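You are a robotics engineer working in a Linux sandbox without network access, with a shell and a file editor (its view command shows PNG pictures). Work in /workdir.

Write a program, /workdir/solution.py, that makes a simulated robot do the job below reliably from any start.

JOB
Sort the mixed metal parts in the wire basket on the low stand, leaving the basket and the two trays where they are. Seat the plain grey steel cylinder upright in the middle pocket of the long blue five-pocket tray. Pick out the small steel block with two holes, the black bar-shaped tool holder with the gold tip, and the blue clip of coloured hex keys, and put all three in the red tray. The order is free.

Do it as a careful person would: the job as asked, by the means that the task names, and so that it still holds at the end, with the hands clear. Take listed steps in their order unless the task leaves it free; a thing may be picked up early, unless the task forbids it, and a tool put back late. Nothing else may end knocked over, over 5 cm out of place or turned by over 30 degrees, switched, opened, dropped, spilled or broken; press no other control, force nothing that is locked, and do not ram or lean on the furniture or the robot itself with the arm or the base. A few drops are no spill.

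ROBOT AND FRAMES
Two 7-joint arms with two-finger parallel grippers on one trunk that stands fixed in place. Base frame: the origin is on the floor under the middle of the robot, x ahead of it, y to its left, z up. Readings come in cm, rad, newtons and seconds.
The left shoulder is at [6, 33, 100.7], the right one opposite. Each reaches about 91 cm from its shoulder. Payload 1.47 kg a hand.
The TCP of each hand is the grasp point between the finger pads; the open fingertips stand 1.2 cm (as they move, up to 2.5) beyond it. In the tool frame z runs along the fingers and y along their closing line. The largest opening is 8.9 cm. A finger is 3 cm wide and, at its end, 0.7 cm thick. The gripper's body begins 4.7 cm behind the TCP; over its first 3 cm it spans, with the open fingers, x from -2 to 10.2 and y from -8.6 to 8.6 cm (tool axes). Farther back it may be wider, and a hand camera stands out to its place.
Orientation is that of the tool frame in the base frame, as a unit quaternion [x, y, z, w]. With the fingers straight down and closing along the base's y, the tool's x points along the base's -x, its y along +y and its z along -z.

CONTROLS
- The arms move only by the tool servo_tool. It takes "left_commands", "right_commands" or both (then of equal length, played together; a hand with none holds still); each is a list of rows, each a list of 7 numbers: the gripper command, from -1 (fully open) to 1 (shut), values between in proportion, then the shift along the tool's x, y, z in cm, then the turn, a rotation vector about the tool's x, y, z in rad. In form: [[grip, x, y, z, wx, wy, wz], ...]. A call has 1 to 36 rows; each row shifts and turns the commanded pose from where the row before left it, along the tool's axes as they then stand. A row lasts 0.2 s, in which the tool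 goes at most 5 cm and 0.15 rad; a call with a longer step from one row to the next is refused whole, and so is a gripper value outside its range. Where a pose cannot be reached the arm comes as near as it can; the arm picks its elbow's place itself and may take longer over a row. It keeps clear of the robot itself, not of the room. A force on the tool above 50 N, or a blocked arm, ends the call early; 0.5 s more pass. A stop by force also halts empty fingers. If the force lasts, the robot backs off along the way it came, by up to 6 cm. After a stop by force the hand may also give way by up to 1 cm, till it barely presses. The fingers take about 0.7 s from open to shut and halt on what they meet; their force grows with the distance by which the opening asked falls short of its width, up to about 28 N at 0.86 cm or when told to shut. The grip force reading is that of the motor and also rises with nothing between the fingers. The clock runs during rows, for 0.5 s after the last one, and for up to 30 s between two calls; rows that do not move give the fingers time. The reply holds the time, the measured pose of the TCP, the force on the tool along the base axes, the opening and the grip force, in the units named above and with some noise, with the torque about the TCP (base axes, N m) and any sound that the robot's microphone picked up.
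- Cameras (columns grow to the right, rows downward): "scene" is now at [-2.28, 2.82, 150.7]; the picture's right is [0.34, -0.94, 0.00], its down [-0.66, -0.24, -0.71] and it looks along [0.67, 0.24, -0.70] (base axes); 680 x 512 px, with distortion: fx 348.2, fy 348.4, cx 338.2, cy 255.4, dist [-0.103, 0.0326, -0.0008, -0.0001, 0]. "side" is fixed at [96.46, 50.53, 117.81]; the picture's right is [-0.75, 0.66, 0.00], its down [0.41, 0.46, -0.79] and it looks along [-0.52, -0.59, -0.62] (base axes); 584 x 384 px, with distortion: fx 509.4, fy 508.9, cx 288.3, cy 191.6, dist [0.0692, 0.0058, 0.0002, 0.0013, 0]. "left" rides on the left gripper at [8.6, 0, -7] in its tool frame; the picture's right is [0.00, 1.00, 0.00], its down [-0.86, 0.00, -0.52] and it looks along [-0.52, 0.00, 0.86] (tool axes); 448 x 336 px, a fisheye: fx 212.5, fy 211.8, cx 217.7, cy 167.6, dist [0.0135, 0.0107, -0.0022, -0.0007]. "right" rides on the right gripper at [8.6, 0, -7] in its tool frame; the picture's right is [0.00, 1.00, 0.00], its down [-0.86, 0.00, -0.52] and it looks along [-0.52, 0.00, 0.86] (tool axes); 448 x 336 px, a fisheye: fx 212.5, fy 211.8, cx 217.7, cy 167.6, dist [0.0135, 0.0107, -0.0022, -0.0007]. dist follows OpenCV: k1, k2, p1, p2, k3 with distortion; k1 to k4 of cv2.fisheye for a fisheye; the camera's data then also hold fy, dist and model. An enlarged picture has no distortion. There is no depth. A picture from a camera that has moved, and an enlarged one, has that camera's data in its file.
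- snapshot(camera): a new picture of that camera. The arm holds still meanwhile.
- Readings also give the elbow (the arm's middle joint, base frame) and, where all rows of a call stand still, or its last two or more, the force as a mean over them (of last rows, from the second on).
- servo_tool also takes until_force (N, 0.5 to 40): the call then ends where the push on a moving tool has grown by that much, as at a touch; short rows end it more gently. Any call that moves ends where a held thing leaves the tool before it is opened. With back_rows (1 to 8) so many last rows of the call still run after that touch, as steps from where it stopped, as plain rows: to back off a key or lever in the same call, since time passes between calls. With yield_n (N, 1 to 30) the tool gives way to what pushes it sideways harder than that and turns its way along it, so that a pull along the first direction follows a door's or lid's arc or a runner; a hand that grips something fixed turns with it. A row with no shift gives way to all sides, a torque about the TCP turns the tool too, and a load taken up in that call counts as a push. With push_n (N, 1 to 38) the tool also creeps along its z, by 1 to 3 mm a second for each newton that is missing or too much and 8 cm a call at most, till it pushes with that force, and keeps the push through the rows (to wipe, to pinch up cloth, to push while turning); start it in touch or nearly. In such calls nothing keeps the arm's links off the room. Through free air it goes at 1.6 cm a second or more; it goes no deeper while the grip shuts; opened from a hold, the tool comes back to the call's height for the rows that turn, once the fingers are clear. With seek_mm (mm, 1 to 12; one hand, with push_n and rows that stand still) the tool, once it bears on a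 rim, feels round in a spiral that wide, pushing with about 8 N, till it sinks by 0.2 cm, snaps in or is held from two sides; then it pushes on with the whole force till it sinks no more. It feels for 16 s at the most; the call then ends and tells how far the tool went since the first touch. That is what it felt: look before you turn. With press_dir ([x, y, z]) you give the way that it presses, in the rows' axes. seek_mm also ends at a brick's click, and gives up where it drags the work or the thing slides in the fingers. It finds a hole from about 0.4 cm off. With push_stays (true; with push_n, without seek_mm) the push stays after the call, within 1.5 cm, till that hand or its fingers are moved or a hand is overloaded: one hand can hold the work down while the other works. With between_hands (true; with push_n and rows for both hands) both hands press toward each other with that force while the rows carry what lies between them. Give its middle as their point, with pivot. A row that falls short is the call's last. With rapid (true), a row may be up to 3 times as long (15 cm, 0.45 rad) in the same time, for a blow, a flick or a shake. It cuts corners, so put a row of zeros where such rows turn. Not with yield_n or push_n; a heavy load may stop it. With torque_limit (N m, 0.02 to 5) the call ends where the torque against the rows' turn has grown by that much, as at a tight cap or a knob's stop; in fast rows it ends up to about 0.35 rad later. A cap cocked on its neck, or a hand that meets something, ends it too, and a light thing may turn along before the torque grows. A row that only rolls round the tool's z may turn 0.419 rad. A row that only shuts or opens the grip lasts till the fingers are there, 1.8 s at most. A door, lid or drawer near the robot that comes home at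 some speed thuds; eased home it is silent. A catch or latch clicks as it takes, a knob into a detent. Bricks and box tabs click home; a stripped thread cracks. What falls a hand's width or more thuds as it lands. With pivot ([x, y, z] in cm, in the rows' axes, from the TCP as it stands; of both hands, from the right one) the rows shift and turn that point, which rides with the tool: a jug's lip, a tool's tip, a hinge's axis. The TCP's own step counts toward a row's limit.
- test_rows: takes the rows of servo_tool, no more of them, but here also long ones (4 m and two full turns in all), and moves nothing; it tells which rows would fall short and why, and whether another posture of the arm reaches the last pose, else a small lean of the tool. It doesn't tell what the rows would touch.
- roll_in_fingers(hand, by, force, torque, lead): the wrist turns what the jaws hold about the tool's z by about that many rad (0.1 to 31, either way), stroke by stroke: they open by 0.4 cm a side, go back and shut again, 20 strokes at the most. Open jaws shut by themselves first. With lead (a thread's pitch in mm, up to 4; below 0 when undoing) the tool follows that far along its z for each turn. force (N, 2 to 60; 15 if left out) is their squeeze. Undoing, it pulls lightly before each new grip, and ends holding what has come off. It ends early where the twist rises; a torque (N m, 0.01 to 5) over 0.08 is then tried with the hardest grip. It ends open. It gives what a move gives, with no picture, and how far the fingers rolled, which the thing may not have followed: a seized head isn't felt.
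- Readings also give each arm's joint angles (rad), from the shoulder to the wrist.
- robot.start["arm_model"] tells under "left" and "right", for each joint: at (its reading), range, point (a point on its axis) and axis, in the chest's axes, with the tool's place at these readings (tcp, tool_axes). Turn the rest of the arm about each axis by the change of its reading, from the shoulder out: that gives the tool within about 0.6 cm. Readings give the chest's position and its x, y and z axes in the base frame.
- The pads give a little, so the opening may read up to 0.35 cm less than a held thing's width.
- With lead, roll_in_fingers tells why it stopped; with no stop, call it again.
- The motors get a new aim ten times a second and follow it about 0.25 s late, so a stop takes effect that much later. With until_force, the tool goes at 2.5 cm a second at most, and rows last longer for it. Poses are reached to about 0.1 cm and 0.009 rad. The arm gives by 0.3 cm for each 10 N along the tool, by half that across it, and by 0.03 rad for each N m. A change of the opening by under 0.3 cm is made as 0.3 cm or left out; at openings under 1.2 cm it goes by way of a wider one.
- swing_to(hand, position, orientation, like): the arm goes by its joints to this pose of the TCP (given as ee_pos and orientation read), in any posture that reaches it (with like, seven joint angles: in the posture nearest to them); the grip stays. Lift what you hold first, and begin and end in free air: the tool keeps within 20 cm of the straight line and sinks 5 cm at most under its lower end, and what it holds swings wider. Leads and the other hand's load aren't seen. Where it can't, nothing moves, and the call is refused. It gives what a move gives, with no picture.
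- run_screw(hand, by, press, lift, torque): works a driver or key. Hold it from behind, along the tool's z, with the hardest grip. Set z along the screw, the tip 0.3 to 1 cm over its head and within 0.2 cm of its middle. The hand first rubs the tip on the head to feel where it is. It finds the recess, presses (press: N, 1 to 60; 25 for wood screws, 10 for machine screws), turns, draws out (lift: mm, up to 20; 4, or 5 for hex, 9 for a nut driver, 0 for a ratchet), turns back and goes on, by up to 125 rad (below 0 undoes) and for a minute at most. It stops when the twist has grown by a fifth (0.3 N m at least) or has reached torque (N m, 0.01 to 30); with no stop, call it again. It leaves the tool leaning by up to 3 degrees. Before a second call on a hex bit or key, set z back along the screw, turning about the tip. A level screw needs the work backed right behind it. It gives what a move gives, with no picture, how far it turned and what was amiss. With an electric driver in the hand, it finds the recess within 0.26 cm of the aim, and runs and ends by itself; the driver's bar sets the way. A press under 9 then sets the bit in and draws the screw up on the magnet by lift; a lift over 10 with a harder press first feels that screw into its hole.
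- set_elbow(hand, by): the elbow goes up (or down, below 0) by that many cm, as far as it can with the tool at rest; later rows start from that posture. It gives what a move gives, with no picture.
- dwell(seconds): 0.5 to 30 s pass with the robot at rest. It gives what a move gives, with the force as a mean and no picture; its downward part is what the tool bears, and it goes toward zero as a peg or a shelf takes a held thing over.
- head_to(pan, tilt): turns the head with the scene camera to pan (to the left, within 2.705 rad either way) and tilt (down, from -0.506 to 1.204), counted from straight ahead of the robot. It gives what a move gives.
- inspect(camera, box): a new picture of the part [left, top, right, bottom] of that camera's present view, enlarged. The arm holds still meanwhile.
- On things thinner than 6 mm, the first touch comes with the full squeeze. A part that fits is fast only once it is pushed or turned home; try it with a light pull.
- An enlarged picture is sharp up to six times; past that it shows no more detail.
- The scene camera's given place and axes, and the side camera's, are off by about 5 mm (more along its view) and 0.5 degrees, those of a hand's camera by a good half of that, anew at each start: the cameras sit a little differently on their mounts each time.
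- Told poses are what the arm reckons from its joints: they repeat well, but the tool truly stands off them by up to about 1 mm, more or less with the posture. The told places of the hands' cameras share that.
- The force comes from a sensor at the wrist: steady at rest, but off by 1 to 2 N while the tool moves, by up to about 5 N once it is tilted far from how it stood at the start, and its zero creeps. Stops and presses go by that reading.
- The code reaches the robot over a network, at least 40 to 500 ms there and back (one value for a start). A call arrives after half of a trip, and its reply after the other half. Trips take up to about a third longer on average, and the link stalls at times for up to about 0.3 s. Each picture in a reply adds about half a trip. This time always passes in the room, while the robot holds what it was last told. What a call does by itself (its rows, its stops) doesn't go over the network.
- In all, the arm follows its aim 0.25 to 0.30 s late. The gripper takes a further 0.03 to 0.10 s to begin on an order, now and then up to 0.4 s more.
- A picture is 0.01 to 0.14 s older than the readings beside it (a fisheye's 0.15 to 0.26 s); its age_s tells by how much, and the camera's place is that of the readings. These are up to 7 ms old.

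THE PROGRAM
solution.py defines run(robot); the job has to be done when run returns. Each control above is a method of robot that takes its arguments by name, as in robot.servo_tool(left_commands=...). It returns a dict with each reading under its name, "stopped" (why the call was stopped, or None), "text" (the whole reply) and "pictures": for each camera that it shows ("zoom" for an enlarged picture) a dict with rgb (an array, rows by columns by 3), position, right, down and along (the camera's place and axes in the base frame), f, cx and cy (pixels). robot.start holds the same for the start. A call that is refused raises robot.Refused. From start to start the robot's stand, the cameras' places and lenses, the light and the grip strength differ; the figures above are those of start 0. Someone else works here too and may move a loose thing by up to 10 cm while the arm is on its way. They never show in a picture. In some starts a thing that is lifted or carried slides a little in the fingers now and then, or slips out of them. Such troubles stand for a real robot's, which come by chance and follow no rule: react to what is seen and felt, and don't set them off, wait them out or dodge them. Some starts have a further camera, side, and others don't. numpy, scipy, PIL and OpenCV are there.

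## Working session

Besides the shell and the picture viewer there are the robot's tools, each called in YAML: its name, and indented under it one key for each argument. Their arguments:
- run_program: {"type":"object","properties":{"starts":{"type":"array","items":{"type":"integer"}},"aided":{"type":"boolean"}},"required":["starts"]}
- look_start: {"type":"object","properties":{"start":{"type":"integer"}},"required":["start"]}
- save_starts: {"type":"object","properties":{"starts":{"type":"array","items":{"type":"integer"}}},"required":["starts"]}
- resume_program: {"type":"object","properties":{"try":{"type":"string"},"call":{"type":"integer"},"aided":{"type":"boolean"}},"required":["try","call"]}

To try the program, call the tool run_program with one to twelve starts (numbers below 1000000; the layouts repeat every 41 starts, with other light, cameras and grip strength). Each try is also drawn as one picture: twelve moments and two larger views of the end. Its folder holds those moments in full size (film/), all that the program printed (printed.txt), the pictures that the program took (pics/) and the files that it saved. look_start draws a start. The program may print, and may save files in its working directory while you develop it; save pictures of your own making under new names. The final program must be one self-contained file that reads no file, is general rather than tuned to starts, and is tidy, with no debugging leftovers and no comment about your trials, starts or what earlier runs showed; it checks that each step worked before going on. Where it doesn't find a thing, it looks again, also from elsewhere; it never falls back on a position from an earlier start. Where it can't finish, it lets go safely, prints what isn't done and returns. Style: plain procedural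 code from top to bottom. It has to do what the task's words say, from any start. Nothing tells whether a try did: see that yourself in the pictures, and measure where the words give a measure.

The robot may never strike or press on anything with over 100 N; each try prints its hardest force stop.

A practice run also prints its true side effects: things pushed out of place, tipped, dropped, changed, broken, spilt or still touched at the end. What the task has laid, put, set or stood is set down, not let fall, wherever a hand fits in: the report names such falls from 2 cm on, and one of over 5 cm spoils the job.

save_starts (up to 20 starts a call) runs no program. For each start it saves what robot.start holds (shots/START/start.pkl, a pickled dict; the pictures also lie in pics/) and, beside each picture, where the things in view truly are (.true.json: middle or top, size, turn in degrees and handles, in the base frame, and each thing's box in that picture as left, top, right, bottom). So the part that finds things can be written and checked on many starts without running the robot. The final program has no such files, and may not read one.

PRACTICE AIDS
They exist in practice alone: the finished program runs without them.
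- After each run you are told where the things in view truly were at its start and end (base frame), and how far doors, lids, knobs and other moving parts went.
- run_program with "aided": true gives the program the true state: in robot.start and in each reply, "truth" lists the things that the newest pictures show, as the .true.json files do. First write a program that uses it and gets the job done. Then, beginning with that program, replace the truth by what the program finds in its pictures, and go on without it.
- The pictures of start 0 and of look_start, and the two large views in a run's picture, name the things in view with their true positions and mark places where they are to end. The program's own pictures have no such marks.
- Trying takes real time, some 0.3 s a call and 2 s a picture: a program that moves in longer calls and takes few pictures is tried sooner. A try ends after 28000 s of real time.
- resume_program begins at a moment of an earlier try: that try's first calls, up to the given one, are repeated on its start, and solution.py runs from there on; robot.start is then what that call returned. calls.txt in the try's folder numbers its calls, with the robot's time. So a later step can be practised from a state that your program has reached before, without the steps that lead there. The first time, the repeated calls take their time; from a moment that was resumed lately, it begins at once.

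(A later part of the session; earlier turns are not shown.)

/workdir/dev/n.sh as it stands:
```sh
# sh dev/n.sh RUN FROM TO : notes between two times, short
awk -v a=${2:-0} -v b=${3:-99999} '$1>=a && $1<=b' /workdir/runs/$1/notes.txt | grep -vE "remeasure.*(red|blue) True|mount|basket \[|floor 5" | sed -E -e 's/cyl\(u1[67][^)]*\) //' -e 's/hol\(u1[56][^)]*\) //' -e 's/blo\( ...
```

```bash
cd /workdir && sh dev/n.sh 023_start41 | head -120
```

```text
 55.8 blu(u-0.8 v0.4 az45) red(u-10.8 v0.4 az45) key(u7.0 v5.9 z1.4 az135 t0) 
 72.5 blu(u-0.8 v0.4 az45) red(u-10.7 v0.4 az45) key(u7.0 v5.9 z1.4 az135 t0) 
 72.5 PLAN keys left relay cost 0.33 pick (u6.9 v5.9 z3.3 az-45 t0) place (u8.5 v5.8 z3.3 az-135 t-0) drop 0.0 4s
 102.2 remeasure #17 keys True 0.73 **[-0.52 0.61 -0. ] a0 t0/0
 109.4 load #18 keys shift 0.05 swing 0 e0.09
 116.7 load #19 keys shift 0.12 swing 0 e0.29
 116.7 aim cost 0.04 of inf (u8.5 v5.8 z3.2 az-135 t0) drop 0.0
 125.4 lower 0.05
 146.3 blu(u-0.9 v0.4 az45) red(u-10.8 v0.4 az45) key(u8.6 v5.8 z1.4 az45 t0) 
 146.3 PLAN keys right final cost -0.68 pick (u8.6 v5.2 z3.7 az45 t27) place (u-10.5 v2.3 z4.1 az45 t27) drop 0.0 3s
 168.6 remeasure #24 keys True 0.68 **[-0.89 -0.96 -0. ] a-0 t0/0
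 175.8 load #25 keys shift 0.09 swing 0 e0.07
 179.1 SABOTAGE keys (u3.6 v5.1 z8.6 az45 t0)
 180.7 PRINT Trouble: let go on purpose | 
 200.9 survey #29 views 4 | key 0.55 **[ 0.09 0.16 -0. ] a-0 t0/180 | blo 0.60 **[-0.06 0.1 0.55] a0 t9/0
 200.9 blu(u-1.2 v0.4 az44) red(u-10.8 v0.4 az45) key(u9.4 v5.2 z1.4 az51 t0) 
 200.9 PLAN keys right final cost -0.68 pick (u9.3 v4.6 z3.7 az51 t27) place (u-10.5 v2.3 z4.1 az45 t27) drop 0.0 3s
 224.0 remeasure #30 keys True 0.48 **[-0.56 -0.67 -0. ] a-0 t0/180
 231.4 load #31 keys shift 0.03 swing 0 **[-0.05 -0.02 -0.07] a-0 t0/180
 243.8 load #33 keys shift 0.05 swing 0 **[-0.09 -0.04 -0.07] a0 t0/179
 243.8 aim cost -1.20 of 1.47 (u-10.3 v2.4 z4.1 az45 t27) drop 0.0
 252.3 lower 0.01
 266.5 survey #37 views 4 | key 0.52 **[ 0.13 0.1 -0. ] a-0 t0/180 
 266.5 blu(u-1.2 v0.4 az44) red(u-10.8 v0.4 az45) key[2.8 0.5 1.4]0 
 266.5 SLIDE keys ('right', '(u-9.2 v2.0 z3.5 az45 t23)', '6.6>3.9')
 286.3 remeasure #38 keys True 0.45 **[ 1.1 1.09 -0. ] a-0 t0/180
 309.3 survey #42 views 4 | key 0.50 **[ 0.09 0.1 -0. ] a-0 t0/180 
 309.3 blu(u-1.1 v0.4 az44) red(u-10.8 v0.4 az45) key[2.9 2.4 1.4]0 
 309.3 PLAN block right final cost -0.21 pick (u7.1 v-8.7 z3.0 az46 t8) place (u-11.7 v-5.2 z3.4 az40 t8) drop 0.0 2s
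 332.1 remeasure #43 block True 0.48 **[-1.49 -1.48 -0. ] a-0 t0/0
 339.1 load #44 block shift 0.00 swing 0 e0.03
 342.1 SABOTAGE block (u3.5 v-7.5 z8.1 az46 t0)
 343.7 PRINT Trouble: let go on purpose | 
 364.0 survey #48 views 4 | key 0.51 **[ 0.13 0.1 -0. ] a0 t0/180 
 364.0 blu(u-1.1 v0.4 az43) red(u-10.8 v0.4 az45) key[2.9 2.3 1.4]-0 blo(u3.5 v-7.4 z0.9 az43 t0)
 364.0 PLAN block left relay cost 1.62 pick (u3.8 v-7.3 z2.5 az-47 t0) place (u7.3 v-7.5 z2.5 az-45 t-0) drop 0.0 3s
 392.8 remeasure #49 block True 0.33 **[ 1.35 1.4 -0. ] a-0 t0/0
 400.0 load #50 block shift 2.08 swing 43 **[0.06 0.04 0.8 ] a0 t43/0
 405.1 lower 0.03
 408.8 PRINT Trouble: the steel block has slid in the fingers | 
 431.1 survey #54 views 4 | key 0.48 **[ 0.15 0.11 -0. ] a0 t0/180 
 431.1 blu(u-1.1 v0.4 az43) red(u-10.8 v0.5 az45) key[2.9 2.4 1.4]0 blo(u3.5 v-7.2 z0.9 az-137 t-0)
 431.1 PLAN block left relay cost 1.62 pick (u3.8 v-7.2 z2.5 az-47 t0) place (u7.3 v-7.5 z2.5 az-45 t0) drop 0.0 2s
 457.5 remeasure #55 block True 0.32 **[ 1.46 1.38 -0. ] a-1 t0/0
 464.7 load #56 block shift 1.98 swing 41 **[-0. -0.03 0.86] a0 t41/0
 470.0 lower 0.03
 473.5 PRINT Trouble: the steel block has slid in the fingers | 
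 497.4 survey #60 views 4 | key 0.54 **[ 0.15 0.13 -0. ] a-0 t0/180 
 497.4 blu(u-1.1 v0.4 az44) red(u-10.8 v0.5 az45) key[2.9 2.3 1.4]0 blo(u3.5 v-7.1 z0.9 az43 t0)
 497.4 PLAN block left relay cost 1.62 pick (u3.8 v-7.1 z2.5 az-47 t0) place (u7.3 v-7.5 z2.5 az-45 t0) drop 0.0 3s
 525.8 remeasure #61 block True 0.32 **[ 1.36 1.43 -0. ] a1 t0/0
 533.0 load #62 block shift 2.03 swing 43 **[ 0.03 -0.05 0.86] a0 t42/0
 538.1 lower -0.01
 541.8 PRINT Trouble: the steel block has slid in the fingers | 
 565.7 survey #66 views 4 | key 0.52 **[ 0.15 0.13 -0. ] a-0 t0/180 
 565.7 blu(u-1.1 v0.4 az44) red(u-10.8 v0.5 az45) key[2.9 2.4 1.4]-0 blo(u3.4 v-7.0 z0.9 az44 t-0)
 565.7 PLAN block left relay cost 1.62 pick (u3.7 v-7.0 z2.5 az-46 t0) place (u7.3 v-7.5 z2.5 az-45 t0) drop 0.0 3s
 594.6 remeasure #67 block True 0.32 **[-1.35 -1.37 -0. ] a3 t0/0
 601.8 load #68 block shift 1.93 swing 41 **[-0.01 -0.02 0.76] a1 t41/0
 607.4 lower 0.04
 611.0 PRINT Trouble: the steel block has slid in the fingers | 
 635.6 survey #72 views 4 | key 0.51 **[ 0.14 0.14 -0. ] a-0 t0/180 
 635.6 blu(u-1.1 v0.4 az44) red(u-10.8 v0.5 az45) key[2.9 2.4 1.4]0 blo(u3.5 v-7.0 z0.9 az44 t-0)
 635.6 PLAN block left relay cost 1.62 pick (u3.8 v-7.0 z2.5 az-46 t0) place (u7.3 v-7.5 z2.5 az-45 t0) drop 0.0 3s
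 663.9 remeasure #73 block True 0.34 **[ 1.37 1.39 -0. ] a0 t0/0
 671.3 load #74 block shift 1.89 swing 40 **[-0.01 -0.02 0.82] a1 t40/0
 676.5 lower 0.03
 680.1 PRINT Trouble: the steel block has slid in the fingers | 
 704.0 survey #78 views 4 | key 0.54 **[ 0.18 0.15 -0. ] a-0 t0/180 
 704.0 blu(u-1.1 v0.4 az44) red(u-10.8 v0.5 az45) key[2.9 2.4 1.4]0 blo(u3.4 v-7.0 z0.9 az45 t0)
 704.0 PLAN holder right final cost -0.05 pick (u16.2 v-4.1 z3.1 az45 t8) place (u-12.0 v-4.3 z3.5 az45 t8) drop 0.0 6s
 730.6 remeasure #79 holder True 0.70 **[-0.7 -0.73 -0.05] a0 t0/0
 737.9 load #80 holder shift 0.04 swing 0 e0.10
 741.8 SABOTAGE holder (u2.6 v-1.2 z10.2 az45 t-0)
 743.5 PRINT Trouble: let go on purpose | 
 764.0 survey #84 views 4 | key 0.48 **[ 0.12 0.04 -0. ] a-0 t0/180 
 764.0 blu(u-3.8 v0.9 az47) red(u-11.1 v0.6 az47) key[2.9 2.4 1.4]0 hol(u1.9 v-0.8 z1.0 az67 t0) blo(u3.5 v-7.0 z0.9 az45 t0)
 764.0 PLAN holder left relay cost 0.97 pick (u2.2 v0.2 z3.6 az-113 t8) place (u8.5 v2.5 z3.6 az-135 t8) drop 0.0 7s
 798.3 remeasure #85 holder True 0.65 **[-0.43 -1.12 -0.05] a-0 t0/0
 805.7 load #86 holder shift 0.02 swing 0 e0.06
 812.1 load #87 holder shift 0.01 swing 0 e0.11
 812.1 aim cost 0.21 of inf (u8.5 v2.5 z3.5 az-135 t8) drop 0.0
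 820.4 lower 0.09
 841.6 survey #91 views 4 | key 0.48 **[ 0.14 0.05 -0. ] a-0 t0/180 
 841.6 blu(u-3.8 v0.9 az47) red(u-11.1 v0.6 az47) key[2.9 2.4 1.4]0 hol(u8.5 v1.6 z1.0 az45 t0) blo(u3.4 v-7.1 z0.9 az45 t0)
 841.6 PLAN holder right final cost -0.04 pick (u8.5 v-1.4 z3.1 az45 t8) place (u-12.1 v-4.1 z3.5 az47 t8) drop 0.0 6s
 868.0 remeasure #92 holder True 0.72 **[-0.78 -0.77 -0.05] a-0 t0/0
 875.2 load #93 holder shift 0.04 swing 0 e0.02
 887.7 remeasure #95 keys True 0.26 **[-0.93 -1.06 -0. ] a-0 t0/180
 887.7 load #95 holder shift 0.09 swing 0 e0.05
 887.7 aim cost -1.20 of 1.39 (u-12.2 v-4.1 z3.6 az47 t8) drop 0.0
 897.2 lower 0.02
 911.6 survey #99 views 4 | key 0.46 **[ 0.09 0.01 -0. ] a-0 t0/180 
 911.6 blu(u-3.8 v0.9 az47) red(u-11.1 v0.6 az47) key[2.8 2.4 1.4]0 hol[-1.8 -0.8 1. ]0 blo(u3.5 v-7.1 z0.9 az45 t-0)
 911.6 PLAN cylinder left final cost 0.55 pick (u17.2 v7.9 z5.0 az-45 t8) place (u-3.8 v0.9 z5.4 az-39 t8) drop 0.0 2s
 939.5 remeasure #100 cylinder True 0.70 e0.05
 946.9 load #101 cylinder shift 0.01 swing 0 e0.03
 950.6 SABOTAGE cylinder (u4.5 v3.6 z10.0 az-49 t0)
 952.2 PRINT Trouble: let go on purpose | 
 974.5 survey #105 views 4 | key 0.46 **[ 0.09 0.06 -0. ] a-0 t0/180 
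 974.5 blu(u-3.8 v0.9 az47) red(u-11.1 v0.6 az47) cyl(u4.4 v3.6 z3.0 az-39 t0) key[2.8 2.3 1.4]-0 hol[-1.8 -0.8 1. ]0 blo(u3.4 v-7.1 z0.9 az45 t0)
 974.5 PLAN cylinder left final cost 0.55 pick (u4.4 v3.6 z5.0 az-45 t8) place (u-3.8 v0.9 z5.4 az-41 t8) drop 0.0 1s
1001.7 remeasure #106 cylinder True 0.79 e0.04
1009.5 load #107 cylinder shift 0.05 swing 0 e0.05
1018.2 load #109 cylinder shift 0.03 swing 0 e0.06
1018.2 aim cost 0.00 of 3.00 (u-3.9 v0.8 z5.4 az-41 t8) drop 0.0
1024.2 lower 0.01
1045.7 survey #113 views 4 | key 0.46 **[ 0.12 0.06 -0. ] a-0 t0/180 
1045.7 blu(u-3.9 v0.9 az47) red(u-11.1 v0.6 az47) cyl(u-3.9 v0.8 z3.4 az-41 t0) key[2.8 2.3 1.4]0 hol[-1.8 -0.8 1. ]0 blo(u3.4 v-7.1 z0.9 az45 t0)
1045.7 PLAN block right final cost 6.73 pick (u3.4 v-7.3 z3.0 az45 t8) place (u-12.3 v-4.6 z5.4 az47 t8) drop 0.0 2s
1069.4 remeasure #114 block True 0.52 **[-1.16 -1.36 -0. ] a0 t0/0
1076.4 load #115 block shift 0.06 swing 0 e0.03
1086.5 remeasure #117 keys True 0.31 **[-1.08 -1.18 -0. ] a-0 t0/180
1086.5 remeasure #117 holder True 0.49 **[-0.71 -0.81 -0.05] a0 t0/0
1086.5 load #117 block shift 0.02 swing 0 e0.04
1086.5 aim cost 6.00 of 8.75 (u-12.3 v-4.6 z5.5 az47 t8) drop 0.0
1094.6 lower 0.03
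1152.3 survey #129 views 12 | key 0.38 **[ 0.03 0.04 -0. ] a-0 t0/180 
1152.3 blu(u-3.8 v0.9 az47) red(u-11.1 v0.6 az47) cyl(u-3.9 v0.8 z3.4 az-40 t-0) key[2.8 2.4 1.4]0 hol[-1.8 -0.8 1. ]-0 blo[-4.8 -1.1 2.9]-1
1179.8 PRINT All four parts are in their places. | 
```

```bash
cd /workdir && sh dev/n.sh 023_start43 | head -150
```

```text
 56.1 blu(u-0.9 v0.4 az44) red(u-10.8 v0.4 az45) key(u7.0 v6.0 z1.4 az135 t0) 
 74.8 blu(u-0.9 v0.4 az44) red(u-10.8 v0.5 az45) key(u7.0 v6.0 z1.4 az135 t0) 
 74.8 PLAN keys left relay cost 0.39 pick (u7.2 v6.0 z3.5 az-45 t8) place (u8.5 v5.8 z3.5 az45 t8) drop 0.0 4s
 105.8 remeasure #17 keys True 0.71 **[-0.65 0.69 0.06] a-0 t0/0
 113.2 load #18 keys shift 0.10 swing 0 e0.11
 113.2 STOP stopped in row 2 (left hand): the held thing left the tool; the commanded pose is now the measured one
 116.3 PRINT Trouble: the hex key clip has slipped from the fingers
 139.9 blu(u-0.9 v0.4 az44) red(u-10.8 v0.4 az45) key(u7.1 v6.9 z1.4 az140 t0) 
 139.9 PLAN keys left relay cost 0.39 pick (u7.3 v6.9 z3.5 az-40 t8) place (u8.5 v5.8 z3.5 az45 t8) drop 0.0 3s
 169.0 remeasure #23 keys True 0.77 **[-0.39 0.33 0.06] a-0 t0/0
 176.6 load #24 keys shift 0.03 swing 0 e0.17
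 183.8 load #25 keys shift 0.04 swing 0 e0.14
 183.8 aim cost 0.05 of inf (u8.5 v5.8 z3.5 az45 t8) drop 0.0
 192.7 lower 0.02
 214.1 blu(u-0.9 v0.4 az44) red(u-10.8 v0.4 az45) key(u8.4 v6.4 z1.4 az-135 t-0) 
 214.1 PLAN keys right final cost 1.23 pick (u8.4 v0.5 z3.7 az45 t35) place (u-10.3 v-2.9 z4.1 az45 t35) drop 0.0 2s
 236.0 remeasure #30 keys True 0.66 **[-0.93 -1.04 0.06] a0 t0/0
 243.4 load #31 keys shift 0.02 swing 0 e0.07
 246.8 SABOTAGE keys (u4.0 v3.6 z7.6 az-135 t0)
 248.4 PRINT Trouble: let go on purpose | 
 269.4 blu(u-1.2 v0.4 az45) red(u-10.8 v0.5 az45) key(u4.2 v2.8 z1.4 az-126 t0) 
 269.4 PLAN keys right final cost 2.71 pick (u3.8 v-2.2 z4.3 az62 t34) place (u-10.3 v-2.7 z4.1 az45 t35) drop 0.0 3s
 292.8 remeasure #36 keys True 0.75 **[0.68 0.98 0.06] a0 t0/0
 300.5 load #37 keys shift 3.28 swing 16 e0.01
 303.3 lower 2.79
 307.1 PRINT Trouble: the hex key clip has slid in the fingers | 
 328.0 blu(u-1.2 v0.4 az45) red(u-10.8 v0.4 az45) key(u3.6 v2.5 z1.4 az-130 t0) 
 328.0 PLAN keys right final cost 2.67 pick (u3.7 v-2.6 z4.3 az58 t34) place (u-10.3 v-2.7 z4.1 az45 t35) drop 0.0 3s
 351.3 remeasure #42 keys True 0.72 **[0.63 0.75 0.06] a-0 t0/0
 358.6 load #43 keys shift 3.46 swing 17 e0.04
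 361.7 lower 2.40
 365.4 PRINT Trouble: the hex key clip has slid in the fingers | 
 386.1 blu(u-1.4 v0.4 az45) red(u-10.8 v0.4 az45) key(u3.4 v1.9 z1.4 az-134 t0) 
 386.1 PLAN keys right final cost 2.75 pick (u3.7 v-3.2 z4.3 az54 t34) place (u-10.3 v-2.7 z4.1 az45 t35) drop 0.0 3s
 410.1 remeasure #48 keys True 0.72 **[0.76 0.82 0.06] a-1 t0/0
 417.6 load #49 keys shift 3.40 swing 16 e0.10
 420.3 lower 2.63
 424.0 PRINT Trouble: the hex key clip has slid in the fingers | 
 444.7 blu(u-1.7 v0.4 az43) red(u-10.8 v0.4 az45) key(u2.9 v1.2 z1.4 az-138 t0) 
 444.7 PLAN block left relay cost 0.57 pick (u7.0 v-8.2 z3.3 az45 t0) place (u10.0 v-4.7 z3.3 az45 t-0) drop 0.0 2s
 473.9 remeasure #54 block True 0.50 **[-1.76 -1.7 0.06] a-0 t0/0
 481.3 load #55 block shift 0.01 swing 0 e0.04
 486.9 load #56 block shift 0.03 swing 0 e0.04
 486.9 aim cost 0.14 of inf (u10.0 v-4.7 z3.4 az45 t0) drop 0.0
 495.3 lower 0.09
 516.5 blu(u-1.7 v0.4 az43) red(u-10.8 v0.4 az45) key(u2.9 v1.2 z1.4 az-138 t0) blo(u10.0 v-4.4 z0.9 az45 t0)
 516.5 PLAN block right final cost 0.14 pick (u10.0 v-5.0 z3.3 az45 t27) place (u-11.2 v-5.2 z3.7 az40 t27) drop 0.0 1s
 539.5 remeasure #61 block True 0.46 **[-1.48 -1.57 0.06] a-0 t0/0
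 546.7 load #62 block shift 0.04 swing 0 e0.05
 550.0 SABOTAGE block (u2.5 v-4.6 z8.2 az44 t0)
 551.6 PRINT Trouble: let go on purpose | 
 624.8 survey #74 views 12 | blo 0.30 **[-1.36 0.81 -1.84] a61 t0/90
 624.8 blu(u-3.1 v0.2 az49) red(u-10.9 v0.5 az46) key(u3.0 v1.3 z1.4 az-137 t0) blo(u4.3 v-6.9 z0.9 az156 t0)
 624.8 PLAN block right final cost 1.12 pick (u6.0 v-7.6 z3.3 az-24 t27) place (u-11.4 v-5.1 z3.7 az41 t27) drop 0.0 1s
 660.9 PRINT Trouble: the right wrist would come too near the basket | 
 731.9 survey #86 views 12 | blo 0.32 **[-1.23 0.74 -1.84] a60 t0/90
 731.9 blu(u-3.1 v0.2 az49) red(u-10.9 v0.5 az46) key(u2.9 v1.3 z1.4 az-137 t0) blo(u4.2 v-6.9 z0.9 az155 t0)
 731.9 PLAN block left relay cost 0.96 pick (u5.5 v-7.4 z3.3 az-25 t-0) place (u10.7 v-4.2 z3.3 az15 t0) drop 0.0 2s
 779.8 remeasure #87 block True 0.29 **[-3.17 1.01 -1.84] a63 t0/90
 787.6 PRINT Trouble: the fingers did not close on the steel block as they should | 
 863.3 survey #99 views 12 | blo 0.32 **[-1.37 0.81 -1.84] a60 t0/90
 863.3 blu(u-3.1 v0.2 az49) red(u-10.9 v0.5 az46) key(u2.9 v1.3 z1.4 az-137 t-0) blo(u4.3 v-6.9 z0.9 az-24 t0)
 863.3 PLAN block left relay cost 1.56 pick (u6.0 v-7.6 z3.2 az-24 t15) place (u10.9 v-4.6 z3.2 az15 t15) drop 0.0 2s
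 911.8 remeasure #100 block False 0.28 **[ 0.28 -0.16 -1.84] a66 t0/90
 911.8 PRINT Trouble: the steel block is not where it was | 
 990.1 survey #112 views 12 | blo 0.29 **[-1.36 0.57 -1.84] a66 t0/90
 990.1 blu(u-3.1 v0.2 az49) red(u-10.9 v0.5 az46) key(u2.9 v1.3 z1.4 az-137 t-0) hol(u16.1 v-1.0 z1.0 az45 t0)
 990.1 PLAN holder right final cost 0.23 pick (u16.1 v-3.2 z3.3 az45 t35) place (u-10.4 v-3.5 z3.7 az42 t35) drop 0.0 5s
1032.0 remeasure #113 holder True 0.71 **[-0.65 -0.63 0.01] a-0 t0/0
1039.1 load #114 holder shift 0.05 swing 0 e0.04
1042.8 SABOTAGE holder (u2.4 v-1.2 z7.2 az44 t0)
1044.4 PRINT Trouble: let go on purpose | 
1120.3 survey #126 views 12 | blo 0.27 **[-1.88 0.71 -1.84] a68 t0/90
1120.3 blu(u-3.1 v0.2 az48) red(u-10.9 v0.5 az46) key(u2.9 v1.4 z1.4 az-137 t0) hol(u2.9 v-0.8 z5.5 az47 t-16)
1120.3 PLAN holder right final cost 0.04 pick (u2.9 v-2.3 z8.3 az48 t19) place (u-10.4 v-3.5 z3.7 az42 t35) drop 0.0 3s
1158.7 remeasure #127 holder True 0.64 **[-0.65 -0.67 0.67] a0 t16/16
1166.1 load #128 holder shift 0.05 swing 0 e0.09
1175.8 load #130 holder shift 0.02 swing 0 e0.07
1175.8 aim cost -1.13 of 1.51 (u-10.4 v-3.6 z3.6 az42 t35) drop 0.0
1182.2 lower 0.90
1184.2 load #132 holder shift 0.87 swing 3 e0.08
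1184.2 aim cost -1.13 of 1.51 (u-9.9 v-3.0 z4.1 az42 t38) drop 0.0
1193.5 lower -0.01
1261.0 survey #144 views 12 | blo 0.37 **[-1.18 0.72 0.54] a56 t24/90
1261.0 blu(u-3.1 v0.2 az49) red(u-10.9 v0.5 az46) key(u2.9 v1.3 z1.4 az-137 t-0) hol[-1. 1.3 1. ]0 blo(u4.1 v-6.9 z3.3 az-28 t16)
1261.0 PLAN block right relay cost 1.51 pick (u3.6 v-7.4 z5.7 az-21 t-3) place (u9.1 v-6.5 z3.2 az-75 t-20) drop 0.0 2s
1302.5 remeasure #145 block False 0.43 **[-0.1 -0.1 1.11] a55 t24/90
1302.5 PRINT Trouble: the steel block is not where it was | 
1383.3 survey #157 views 12 | blo 0.33 **[-1.43 0.4 -1.06] a67 t14/90
1383.3 blu(u-3.1 v0.2 az49) red(u-10.9 v0.5 az46) key(u2.9 v1.3 z1.4 az-137 t0) hol[-1. 1.3 1. ]0 blo(u4.1 v-7.3 z1.7 az163 t-14)
1383.3 PLAN cylinder left relay cost 0.56 pick (u17.1 v8.0 z4.8 az-45 t0) place (u13.0 v7.5 z4.8 az-52 t-0) drop 0.0 4s
1429.0 remeasure #158 cylinder True 0.78 e0.09
1436.3 load #159 cylinder shift 0.08 swing 0 e0.13
1441.5 load #160 cylinder shift 0.02 swing 0 e0.16
1441.5 aim cost 0.12 of inf (u12.9 v7.5 z4.7 az-52 t-0) drop 0.0
1449.8 lower 0.08
1524.7 survey #172 views 12 | blo 0.29 **[-1.36 0.68 -1.84] a65 t0/90
1524.7 blu(u-3.1 v0.1 az48) red(u-10.9 v0.5 az46) cyl(u12.9 v7.5 z3.0 az-46 t0) key(u2.9 v1.3 z1.4 az-137 t0) hol[-1. 1.3 1. ]0
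1524.7 PLAN cylinder left final cost 0.54 pick (u12.9 v7.5 z5.2 az-45 t27) place (u-3.1 v0.1 z5.6 az-34 t27) drop 0.0 2s
1572.7 remeasure #173 cylinder True 0.64 e0.11
1580.5 load #174 cylinder shift 2.50 swing 4 **[ 0.09 -0.16 0.78] a0 t3/0
1582.7 lower 3.22
1586.4 PRINT Trouble: the steel cylinder has slid in the fingers | 
1660.1 survey #186 views 12 | blo 0.30 **[-1.22 0.78 -1.84] a59 t0/90
1660.1 blu(u-3.2 v0.1 az48) red(u-11.0 v0.4 az46) cyl(u13.1 v7.6 z3.0 az-41 t0) key(u2.8 v1.2 z1.4 az-137 t-0) hol[-1. 1.3 1. ]0 blo(u4.1 v-7.0 z0.9 az-25 t0)
1660.1 PLAN cylinder left final cost 0.57 pick (u13.1 v7.6 z5.2 az-45 t27) place (u-3.2 v0.1 z5.6 az-34 t27) drop 0.0 2s
1703.0 remeasure #187 cylinder True 0.73 e0.06
1711.2 load #188 cylinder shift 0.00 swing 0 e0.02
1714.3 SABOTAGE cylinder (u4.1 v3.3 z9.0 az-35 t-0)
1715.9 PRINT Trouble: let go on purpose | 
1786.5 survey #200 views 12 | cyl 0.55 **[0.09 0.09 0.01] a0 t4/90 | blo 0.30 **[-1.26 0.74 -1.84] a58 t0/90
1786.5 blu(u-3.2 v0.0 az48) red(u-11.1 v0.3 az46) cyl(u9.3 v3.6 z2.3 az42 t-86) key(u2.7 v1.2 z1.4 az-138 t0) hol[-1. 1.3 1. ]0 blo(u4.1 v-7.0 z0.9 az-26 t0)
1786.5 PLAN cylinder left relay cost 0.87 pick (u9.7 v3.6 z3.1 az-48 t31) place (u10.0 v2.3 z4.1 az-135 t-43) drop 0.0 2s
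1823.8 PRINT Trouble: the left wrist would come too near the basket | 
1897.5 survey #212 views 12 | cyl 0.58 **[0.12 0.1 0.01] a0 t4/90 | blo 0.30 **[-1.23 0.75 -1.84] a59 t0/90
1897.5 blu(u-3.2 v0.0 az48) red(u-11.1 v0.3 az46) cyl(u9.3 v3.6 z2.3 az43 t-86) key(u2.7 v1.2 z1.4 az-138 t-0) hol[-1. 1.3 1. ]0 blo(u4.1 v-7.0 z0.9 az-25 t0)
1897.5 PLAN cylinder left relay cost 1.49 pick (u10.9 v3.6 z3.6 az-47 t31) place (u10.0 v2.1 z5.4 az-135 t-43) drop 0.0 2s
1937.0 PRINT Trouble: the left wrist would come too near the basket | 
2009.1 survey #224 views 12 | cyl 0.56 **[0.11 0.1 0.01] a0 t11/90 | blo 0.29 **[-1.41 0.58 -1.84] a65 t0/90
2009.1 blu(u-3.2 v0.0 az48) red(u-11.1 v0.3 az46) cyl(u9.3 v3.6 z2.3 az43 t-79) key(u2.7 v1.2 z1.4 az-138 t0) hol[-1. 1.3 1. ]0
2009.1 PLAN cylinder left relay cost 1.73 pick (u8.9 v3.6 z3.1 az-47 t35) place (u10.0 v2.1 z3.3 az-135 t-39) drop 0.0 2s
2047.6 PRINT Trouble: the left wrist would come too near the basket | 
2114.7 survey #236 views 12 | cyl 0.56 **[0.11 0.09 0.01] a0 t12/90 | blo 0.31 **[-1.28 0.75 -1.84] a59 t0/90
2114.7 blu(u-3.2 v0.0 az48) red(u-11.1 v0.3 az46) cyl(u9.3 v3.6 z2.3 az43 t-78) key(u2.7 v1.2 z1.4 az-138 t0) hol[-1. 1.3 1. ]0 blo(u4.1 v-7.0 z0.9 az-25 t0)
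2114.7 PLAN keys right final cost 7.89 pick (u2.9 v-3.9 z3.7 az42 t35) place (u-10.6 v-2.2 z6.1 az46 t35) drop 0.0 2s
2150.3 remeasure #237 keys True 0.66 **[-0.98 -0.89 0.06] a0 t0/0
2158.6 load #238 keys shift 0.08 swing 0 e0.09
2168.0 remeasure #240 holder True 0.21 **[-3.03 -2.6 0.01] a-0 t0/0
2168.0 load #240 keys shift 0.03 swing 0 **[-0.01 0.06 0.35] a-0 t0/4
2168.0 aim cost 6.26 of 9.09 (u-10.6 v-2.1 z6.1 az46 t35) drop 0.0
2173.6 lower 0.85
2175.5 remeasure #242 holder True 0.21 **[-2.98 -2.59 0.01] a-0 t0/0
2175.5 load #242 keys shift 0.02 swing 0 **[-0.04 0.07 0.37] a-0 t0/4
2175.5 aim cost 6.23 of 9.09 (u-10.6 v-2.2 z6.1 az46 t35) drop 0.0
2181.5 lower 0.76
2183.6 remeasure #244 holder True 0.21 **[-3. -2.59 0.01] a-0 t0/0
2183.6 load #244 keys shift 0.05 swing 0 **[-0.09 0.01 0.44] a-0 t0/4
2183.6 aim cost 6.29 of 9.09 (u-10.6 v-2.1 z6.1 az46 t35) drop 0.0
2189.4 lower 0.85
2191.3 remeasure #246 holder False 0.23 **[-2.99 -2.61 0.01] a-1 t0/0
2191.3 load #246 keys shift 0.06 swing 0 **[ 0.03 -0.03 0.42] a0 t0/4
2191.3 aim cost 6.25 of 9.09 (u-10.6 v-2.2 z6.1 az46 t35) drop 0.0
2196.9 lower 0.80
2250.2 survey #258 views 12 | cyl 0.54 **[0.1 0.12 0.01] a0 t12/90 | blo 0.31 **[-1.34 0.79 -1.84] a59 t0/90
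2250.2 blu(u-3.2 v0.0 az48) red(u-11.1 v0.3 az46) cyl(u9.3 v3.6 z2.3 az42 t-78) key[2.3 0.5 3.6]-3 hol[-1. 1.2 1. ]0 blo(u4.2 v-7.1 z0.9 az-25 t0)
2250.2 PLAN block left relay cost 0.66 pick (u4.0 v-7.0 z3.3 az-25 t0) place (u5.3 v-7.4 z3.3 az-15 t0) drop 0.0 1s
2285.1 remeasure #259 block False 0.51 **[-2.04 0.6 -1.84] a71 t0/90
2285.1 PRINT Trouble: the steel block is not where it was | 
2355.0 survey #271 views 12 | cyl 0.55 **[0.1 0.11 0.01] a0 t12/90 | blo 0.31 **[-1.3 0.88 -1.84] a56 t0/90
2355.0 blu(u-3.2 v0.0 az48) red(u-11.1 v0.3 az46) cyl(u9.3 v3.6 z2.3 az42 t-78) key[2.3 0.5 3.5]-3 hol[-1. 1.2 1. ]0 blo(u4.2 v-7.0 z0.9 az152 t0)
```

```bash
cd /workdir && for d in runs/020_* runs/021_* runs/022_*; do n=$(grep -c "Trouble" $d/notes.txt); [ $n -gt 0 ] && { echo "== $d"; grep -A2 "PRINT Trouble" $d/notes.txt | grep -vE "survey #|^--" | sed -E -e 's/blu\([^)]*\) red\([^)]*\)//' -e 's/ +/ /g' | cut -c1-170; }; done | head -90
```

```text
== runs/021_start25
 163.4 PRINT Trouble: let go on purpose | 
 181.1 cyl(u16.8 v8.1 z3.0 az-53 t-0) key(u-1.8 v3.6 z3.2 az-138 t-1) hol(u15.9 v-1.0 z1.0 az45 t0) blo(u6.8 v-8.0 z0.9 az45 t0)
 317.9 PRINT Trouble: the steel block has slipped from the fingers | stopped in row 4 (right hand): the held thing left the tool; the commanded pose is now the
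 336.6 cyl(u16.9 v8.1 z3.0 az-43 t0) key[2.8 2.4 1.4]0 hol(u15.9 v-1.0 z1.0 az45 t0) blo(u6.6 v-7.8 z0.9 az45 t-0)
 417.4 PRINT Trouble: let go on purpose | 
 435.5 cyl(u16.9 v8.1 z3.0 az-44 t0) key[2.8 2.4 1.4]0 hol(u15.9 v-1.0 z1.0 az45 t0) blo(u-1.7 v-5.1 z2.9 az84 t-3)
 583.4 PRINT Trouble: let go on purpose | 
 601.4 cyl(u16.9 v8.1 z3.0 az-43 t-0) key[2.8 2.4 1.4]-0 hol(u-1.3 v-2.0 z3.0 az25 t-1) blo[-4.5 -2.9 0.9]0
 749.3 PRINT Trouble: let go on purpose | 
 768.7 cyl(u7.1 v1.1 z2.3 az49 t-87) key[2.8 2.4 1.4]0 hol[-1.8 -0.4 1. ]-0 blo[-4.5 -2.8 0.9]-0
 788.6 PRINT Trouble: the left wrist would come too near the basket | 
 808.8 cyl(u7.1 v1.1 z2.3 az48 t-87) key[2.8 2.4 1.4]-0 hol[-1.8 -0.4 1. ]0 blo[-4.5 -2.8 0.9]0
 827.8 PRINT Trouble: the left wrist would come too near the basket | 
 846.1 cyl(u7.1 v1.1 z2.3 az48 t-87) key[2.8 2.4 1.4]-0 hol[-1.8 -0.4 1. ]-0 blo[-4.5 -2.9 0.9]0
 865.8 PRINT Trouble: the left wrist would come too near the basket | 
 886.6 cyl(u7.1 v1.0 z2.7 az38 t-86) key[2.8 2.4 1.4]-0 hol[-1.8 -0.4 1. ]0 blo[-4.5 -2.9 0.9]-0
 905.9 PRINT Trouble: the left wrist would come too near the basket | 
 926.7 cyl(u7.1 v1.1 z2.3 az138 t-90) key[2.8 2.4 1.4]0 hol[-1.8 -0.4 1. ]-0 blo[-4.5 -2.9 0.9]0
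 944.6 PRINT Trouble: the left wrist would come too near the basket | 
 963.8 cyl(u7.1 v1.1 z2.3 az48 t-87) key[2.8 2.4 1.4]0 hol[-1.8 -0.4 1. ]-0 blo[-4.5 -2.8 0.9]-0
== runs/021_start26
 184.6 PRINT Trouble: let go on purpose | 
 205.5 cyl(u17.1 v7.6 z3.0 az-50 t-0) key[2.6 0.7 1.8]0 hol(u16.1 v-1.3 z1.0 az45 t0) blo(u7.1 v-8.2 z0.9 az45 t0)
 437.4 PRINT Trouble: let go on purpose | 
 458.5 cyl(u17.3 v7.6 z3.0 az-50 t-0) key[2.8 1.7 1.8]-0 hol(u16.3 v-1.3 z1.0 az45 t0) blo(u-4.5 v-4.3 z0.9 az41 t0)
 481.7 PRINT Trouble: the left wrist would come too near the basket | 
 504.0 cyl(u17.3 v7.7 z3.0 az-49 t-0) key[2.8 1.7 1.8]0 hol(u16.3 v-1.3 z1.0 az45 t0) blo(u-4.5 v-4.2 z0.9 az41 t-0)
 536.0 PRINT Trouble: the fingers did not close on the steel block as they should | 
 557.4 cyl(u17.4 v7.7 z3.0 az-50 t-0) key[2.8 1.8 1.8]0 hol(u16.3 v-1.3 z1.0 az45 t0) blo(u-5.1 v-0.9 z0.9 az39 t0)
 580.8 PRINT Trouble: the left wrist would come too near the basket | 
 602.8 cyl(u17.4 v7.7 z3.0 az-51 t-0) key[2.8 1.8 1.8]-0 hol(u16.3 v-1.3 z1.0 az45 t0) blo(u-5.1 v-0.9 z0.9 az39 t0)
 636.9 PRINT Trouble: the fingers did not close on the steel block as they should | 
 658.5 cyl(u17.4 v7.7 z3.0 az-44 t0) key[2.7 1.8 1.8]0 hol(u16.4 v-1.3 z1.0 az45 t0) blo(u-4.2 v-1.7 z0.9 az51 t0)
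 698.0 PRINT Trouble: let go on purpose | 
 718.9 cyl(u17.4 v7.6 z3.0 az-50 t-0) key[2.7 1.8 1.8]-0 hol(u-5.7 v-5.3 z2.6 az54 t16) blo(u-4.2 v-1.6 z0.9 az52 t0)
 757.9 PRINT Trouble: the fingers did not close on the tool holder as they should | 
 782.0 cyl(u17.4 v7.7 z3.0 az-44 t0) key[2.7 1.8 1.8]0 hol(u-7.4 v-5.1 z1.0 az56 t0) blo(u-4.1 v-1.6 z0.9 az52 t0)
 782.0 PRINT Trouble: there is no way to move the tool holder | 
 814.2 cyl(u17.4 v7.6 z3.0 az-43 t0) key[2.7 1.8 1.8]0 hol(u-7.4 v-5.1 z1.0 az56 t-0) blo(u-4.1 v-1.6 z0.9 az52 t0)
 814.2 PRINT Trouble: there is no way to move the tool holder | 
 846.4 cyl(u17.4 v7.6 z3.0 az-43 t-0) key[2.7 1.8 1.8]-0 hol(u-7.4 v-5.1 z1.0 az56 t0) blo(u-4.1 v-1.6 z0.9 az52 t0)
 846.4 PRINT Trouble: there is no way to move the tool holder | 
 879.8 cyl(u17.4 v7.6 z3.0 az-44 t0) key[2.7 1.8 1.8]0 hol(u-7.4 v-5.1 z1.0 az56 t0) blo(u-4.1 v-1.6 z0.9 az52 t0)
 879.8 PRINT Trouble: there is no way to move the tool holder | 
 915.2 cyl(u17.4 v7.7 z3.0 az-43 t0) key[2.7 1.8 1.8]-0 hol(u-7.4 v-5.1 z1.0 az56 t0) blo(u-4.1 v-1.6 z0.9 az52 t0)
 956.6 PRINT Trouble: let go on purpose | 
 979.5 cyl(u-0.4 v-1.1 z4.7 az-42 t-8) key[2.7 1.8 1.8]0 hol(u-7.4 v-5.2 z1.0 az56 t0) blo(u-4.2 v-1.7 z0.9 az52 t0)
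1059.9 PRINT Trouble: the fingers did not close on the steel block as they should | 
1081.1 cyl(u0.6 v-0.6 z3.4 az-38 t-0) key[2.7 1.8 1.8]-0 hol(u-7.4 v-5.1 z1.0 az55 t0) blo(u-4.0 v1.4 z0.9 az45 t0)
1081.1 PRINT Trouble: there is no way to move the steel block | 
1113.1 cyl(u0.6 v-0.6 z3.4 az-38 t-0) key[2.7 1.8 1.8]0 hol(u-7.4 v-5.1 z1.0 az56 t0) blo(u-4.0 v1.4 z0.9 az45 t0)
1113.1 PRINT Trouble: there is no way to move the steel block | 
1144.3 cyl(u0.6 v-0.6 z3.4 az-58 t0) key[2.7 1.8 1.8]-0 hol(u-7.4 v-5.1 z1.0 az55 t0) blo(u-4.0 v1.4 z0.9 az46 t0)
1144.3 PRINT Trouble: there is no way to move the steel block | 
1177.2 cyl(u0.6 v-0.6 z3.4 az-57 t-0) key[2.7 1.8 1.8]0 hol(u-7.4 v-5.1 z1.0 az56 t0) blo(u-4.0 v1.4 z0.9 az45 t0)
1177.2 PRINT Trouble: there is no way to move the steel block | 
1209.2 cyl(u0.6 v-0.6 z3.4 az-50 t-0) key[2.7 1.8 1.8]-0 hol(u-7.4 v-5.1 z1.0 az55 t-0) blo(u-4.0 v1.4 z0.9 az45 t0)
1209.2 PRINT Trouble: there is no way to move the steel block | 
1240.5 cyl(u0.6 v-0.6 z3.4 az-49 t-0) key[2.7 1.8 1.8]0 hol(u-7.4 v-5.1 z1.0 az55 t0) blo(u-4.0 v1.4 z0.9 az46 t0)
1240.5 PRINT Trouble: there is no way to move the tool holder | 
1276.9 cyl(u0.6 v-0.6 z3.4 az-44 t0) key[2.7 1.8 1.8]0 hol(u-7.5 v-5.1 z1.0 az55 t-0) blo(u-4.0 v1.4 z0.9 az45 t-0)
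1276.9 PRINT Trouble: there is no way to move the tool holder | 
1311.8 cyl(u0.6 v-0.6 z3.4 az-48 t0) key[2.7 1.8 1.8]-0 hol(u-7.4 v-5.1 z1.0 az56 t0) blo(u-4.0 v1.4 z0.9 az46 t0)
1311.8 PRINT Trouble: there is no way to move the tool holder | 
1346.1 cyl(u0.6 v-0.6 z3.4 az-60 t-0) key[2.7 1.8 1.8]0 hol(u-7.4 v-5.1 z1.0 az56 t-0) blo(u-4.0 v1.4 z0.9 az46 t0)
1346.1 PRINT Trouble: there is no way to move the tool holder | 
1377.6 cyl(u0.6 v-0.6 z3.4 az-60 t0) key[2.7 1.8 1.8]-0 hol(u-7.4 v-5.1 z1.0 az55 t0) blo(u-4.0 v1.4 z0.9 az46 t0)
1377.6 PRINT Trouble: there is no way to move the tool holder | 
1407.9 cyl(u0.6 v-0.6 z3.4 az-60 t-0) key[2.7 1.8 1.8]-0 hol(u-7.4 v-5.1 z1.0 az56 t0) blo(u-4.0 v1.4 z0.9 az46 t0)
1407.9 PRINT Trouble: there is no way to move the tool holder | 
1438.3 cyl(u0.6 v-0.6 z3.4 az-60 t0) key[2.7 1.8 1.8]-0 hol(u-7.4 v-5.1 z1.0 az56 t0) blo(u-4.0 v1.4 z0.9 az46 t0)
== runs/021_start27
 165.1 PRINT Trouble: the hex key clip has slipped from the fingers | stopped in row 5 (right hand): the held thing left the tool; the commanded pose is now the
 183.1 cyl(u17.1 v7.9 z3.0 az-50 t0) key(u6.7 v5.1 z1.4 az58 t0) hol(u16.1 v-1.1 z1.0 az45 t0) blo(u7.0 v-8.0 z0.9 az45 t0)
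 311.7 PRINT Trouble: let go on purpose | 
 329.6 cyl(u17.1 v7.9 z3.0 az-50 t-0) key[2.9 2.4 1.4]0 hol(u16.1 v-1.1 z1.0 az45 t0) blo(u-6.0 v-5.4 z1.3 az53 t0)
 367.2 PRINT Trouble: the steel block has slid in the fingers | 
 385.6 cyl(u17.1 v7.9 z3.0 az-49 t0) key[2.9 2.4 1.4]0 hol(u16.1 v-1.1 z1.0 az46 t-0) blo(u-6.0 v-5.2 z1.3 az53 t0)
 421.6 PRINT Trouble: the steel block has slid in the fingers | 
 440.1 cyl(u17.1 v7.9 z3.0 az-49 t-0) key[3. 2.4 1.4]0 hol(u16.1 v-1.0 z1.0 az45 t0) blo(u-6.0 v-5.0 z1.3 az53 t0)
 477.9 PRINT Trouble: the steel block has slid in the fingers | 
 496.7 cyl(u17.1 v7.9 z3.0 az-49 t-0) key[3. 2.4 1.4]-0 hol(u16.1 v-1.0 z1.0 az45 t0) blo(u-6.0 v-4.9 z1.3 az53 t0)
 690.1 PRINT Trouble: let go on purpose | 
 747.3 cyl(u17.1 v7.9 z3.0 az-51 t0) key[2.9 2.4 1.4]0 hol(u-1.0 v-0.7 z2.7 az34 t0) blo[-4.7 -3.3 1.3]-0
 857.3 PRINT Trouble: let go on purpose | 
 877.1 cyl(u7.3 v1.5 z2.3 az-44 t-90) key[2.9 2.4 1.4]-0 hol[-1.8 -0.7 1. ]0 blo(u-15.5 v-3.6 z1.6 az-129 t-3)
 895.5 PRINT Trouble: the left wrist would come too near the basket | 
 913.8 cyl(u7.3 v1.4 z2.3 az47 t-87) key[2.9 2.4 1.4]-0 hol[-1.8 -0.7 1. ]0 blo(u-15.5 v-3.7 z1.6 az-129 t-2)
 932.3 PRINT Trouble: the left wrist would come too near the basket | grep: runs/020_start22/notes.txt: No such file or directory
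bash: [: -gt: unary operator expected
```

```bash
cd /workdir && sh dev/n.sh 023_start47 | grep -n -A14 "SABOTAGE holder" | head -30; sed -n 1,5p runs/023_start47/calls.txt; cat dev/fuzz.py | head -30
```

```text
77: 687.0 SABOTAGE holder (u3.1 v0.4 z8.7 az45 t-4)
78- 688.4 PRINT Trouble: let go on purpose | 
79- 707.0 survey #95 views 4 | key 0.47 **[ 0.18 -0.03 0. ] a-0 t0/180 
80- 707.0 blu(u-1.9 v0.2 az46) red(u-10.8 v0.3 az45) key[2.6 2.4 1.4]0 hol(u2.9 v0.2 z1.0 az46 t0) blo[-4.3 -2.8 0.9]0
81- 707.0 PLAN holder left relay cost 2.13 pick (u3.8 v-0.0 z4.0 az-134 t0) place (u7.0 v1.3 z3.4 az-135 t0) drop 0.0 6s
82- 738.1 remeasure #96 holder True 0.48 **[-0.46 -0.54 -0.05] a-0 t0/0
83- 744.8 PRINT Trouble: the fingers did not close on the tool holder as they should | 
84- 766.1 survey #100 views 4 | key 0.48 **[ 0.22 -0.01 0. ] a-0 t0/180 
85- 766.1 blu(u-1.9 v0.2 az46) red(u-10.8 v0.3 az45) key[2.7 2.4 1.4]0 hol(u2.0 v0.2 z1.0 az46 t0) blo[-4.3 -2.8 0.9]0
86- 766.1 PLAN holder left relay cost 2.41 pick (u3.0 v-0.0 z4.2 az-130 t-9) place (u5.5 v1.3 z3.6 az-135 t-10) drop 0.0 6s
87- 795.8 remeasure #101 holder True 0.52 **[-0.34 -0.4 -0.05] a0 t0/0
88- 802.2 PRINT Trouble: the fingers did not close on the tool holder as they should | 
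89- 823.1 survey #105 views 4 | key 0.46 **[ 0.27 -0.06 0. ] a0 t0/180 
90- 823.1 blu(u-3.9 v0.3 az47) red(u-11.1 v0.2 az46) key[2.7 2.4 1.4]0 hol(u-0.2 v0.2 z1.0 az47 t0) blo[-4.3 -2.8 0.9]0
91- 823.1 SLIDE block None
1 1.2 s servo_tool
2 2.2 s servo_tool
3 4.3 s servo_tool
4 8.3 s swing_to
5 11.0 s servo_tool
exec(open('/workdir/dev/mc_tray.py').read().split("if __name__")[0])
seed0,count=int(sys.argv[1]),int(sys.argv[2])
Q=np.array([0.162, -0.316, -0.154, 2.499, -0.059, 0.956, 0.049])
def check_arm(job,hand,work,opening,load=None):
    """mimic approach + travel offline"""
    q=Q*([1]*7 if hand=='left' else [-1,1,-1,1,-1,1,-1])
    def go(q,way):
        for a,b in zip([job.tool[hand]]+way,way):
            for T in between(a,b,2,.1): q=joints_at(job,hand,q,T)
        job.tool[hand]=way[-1]; job.now={hand+'_joint angles':q}; return q
    job.tool[hand]=arm_pose(job,hand,q)[0]; job.now={hand+'_joint angles':q}; job.opening={hand:opening}; job.load=None
    if hand=='right': q=go(q,[viewpoint(job,-9,-12)])
    gate=raised(work[0],job.basket[2,3]+GATE_HEIGHT-work[0][2,3])
    q=go(q,route(job,hand,gate))
    o=[q]+postures(job,hand,q); r=np.array([arm_room(job,hand,x,[gate]+work) for x in o])
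    best=np.argmax(np.minimum(r,2.0)-[0.6*abs(x[2])+0.3*(x is not q) for x in o])
    if r[best]<0: raise Trouble('wrist %.2f'%r[best])
    q=o[best]; job.now={hand+'_joint angles':q}
    q=go(q,route(job,hand,work[0]))
    if load:
        q=go(q,[work[1],raised(work[1],3)]); job.load=load
        try: route(job,hand,work[3])
        finally: job.load=None
def do_part(job,name):
    line=''
    job.stops=Counter(); job.failed_grasps=[]
    for t in range(8):
        try: pair,stops=plan_part(job,name,.7*(job.stops[name]+1)**2)
        except Trouble as e: return line+' NOWAY',False
        g=pair.grasp
```

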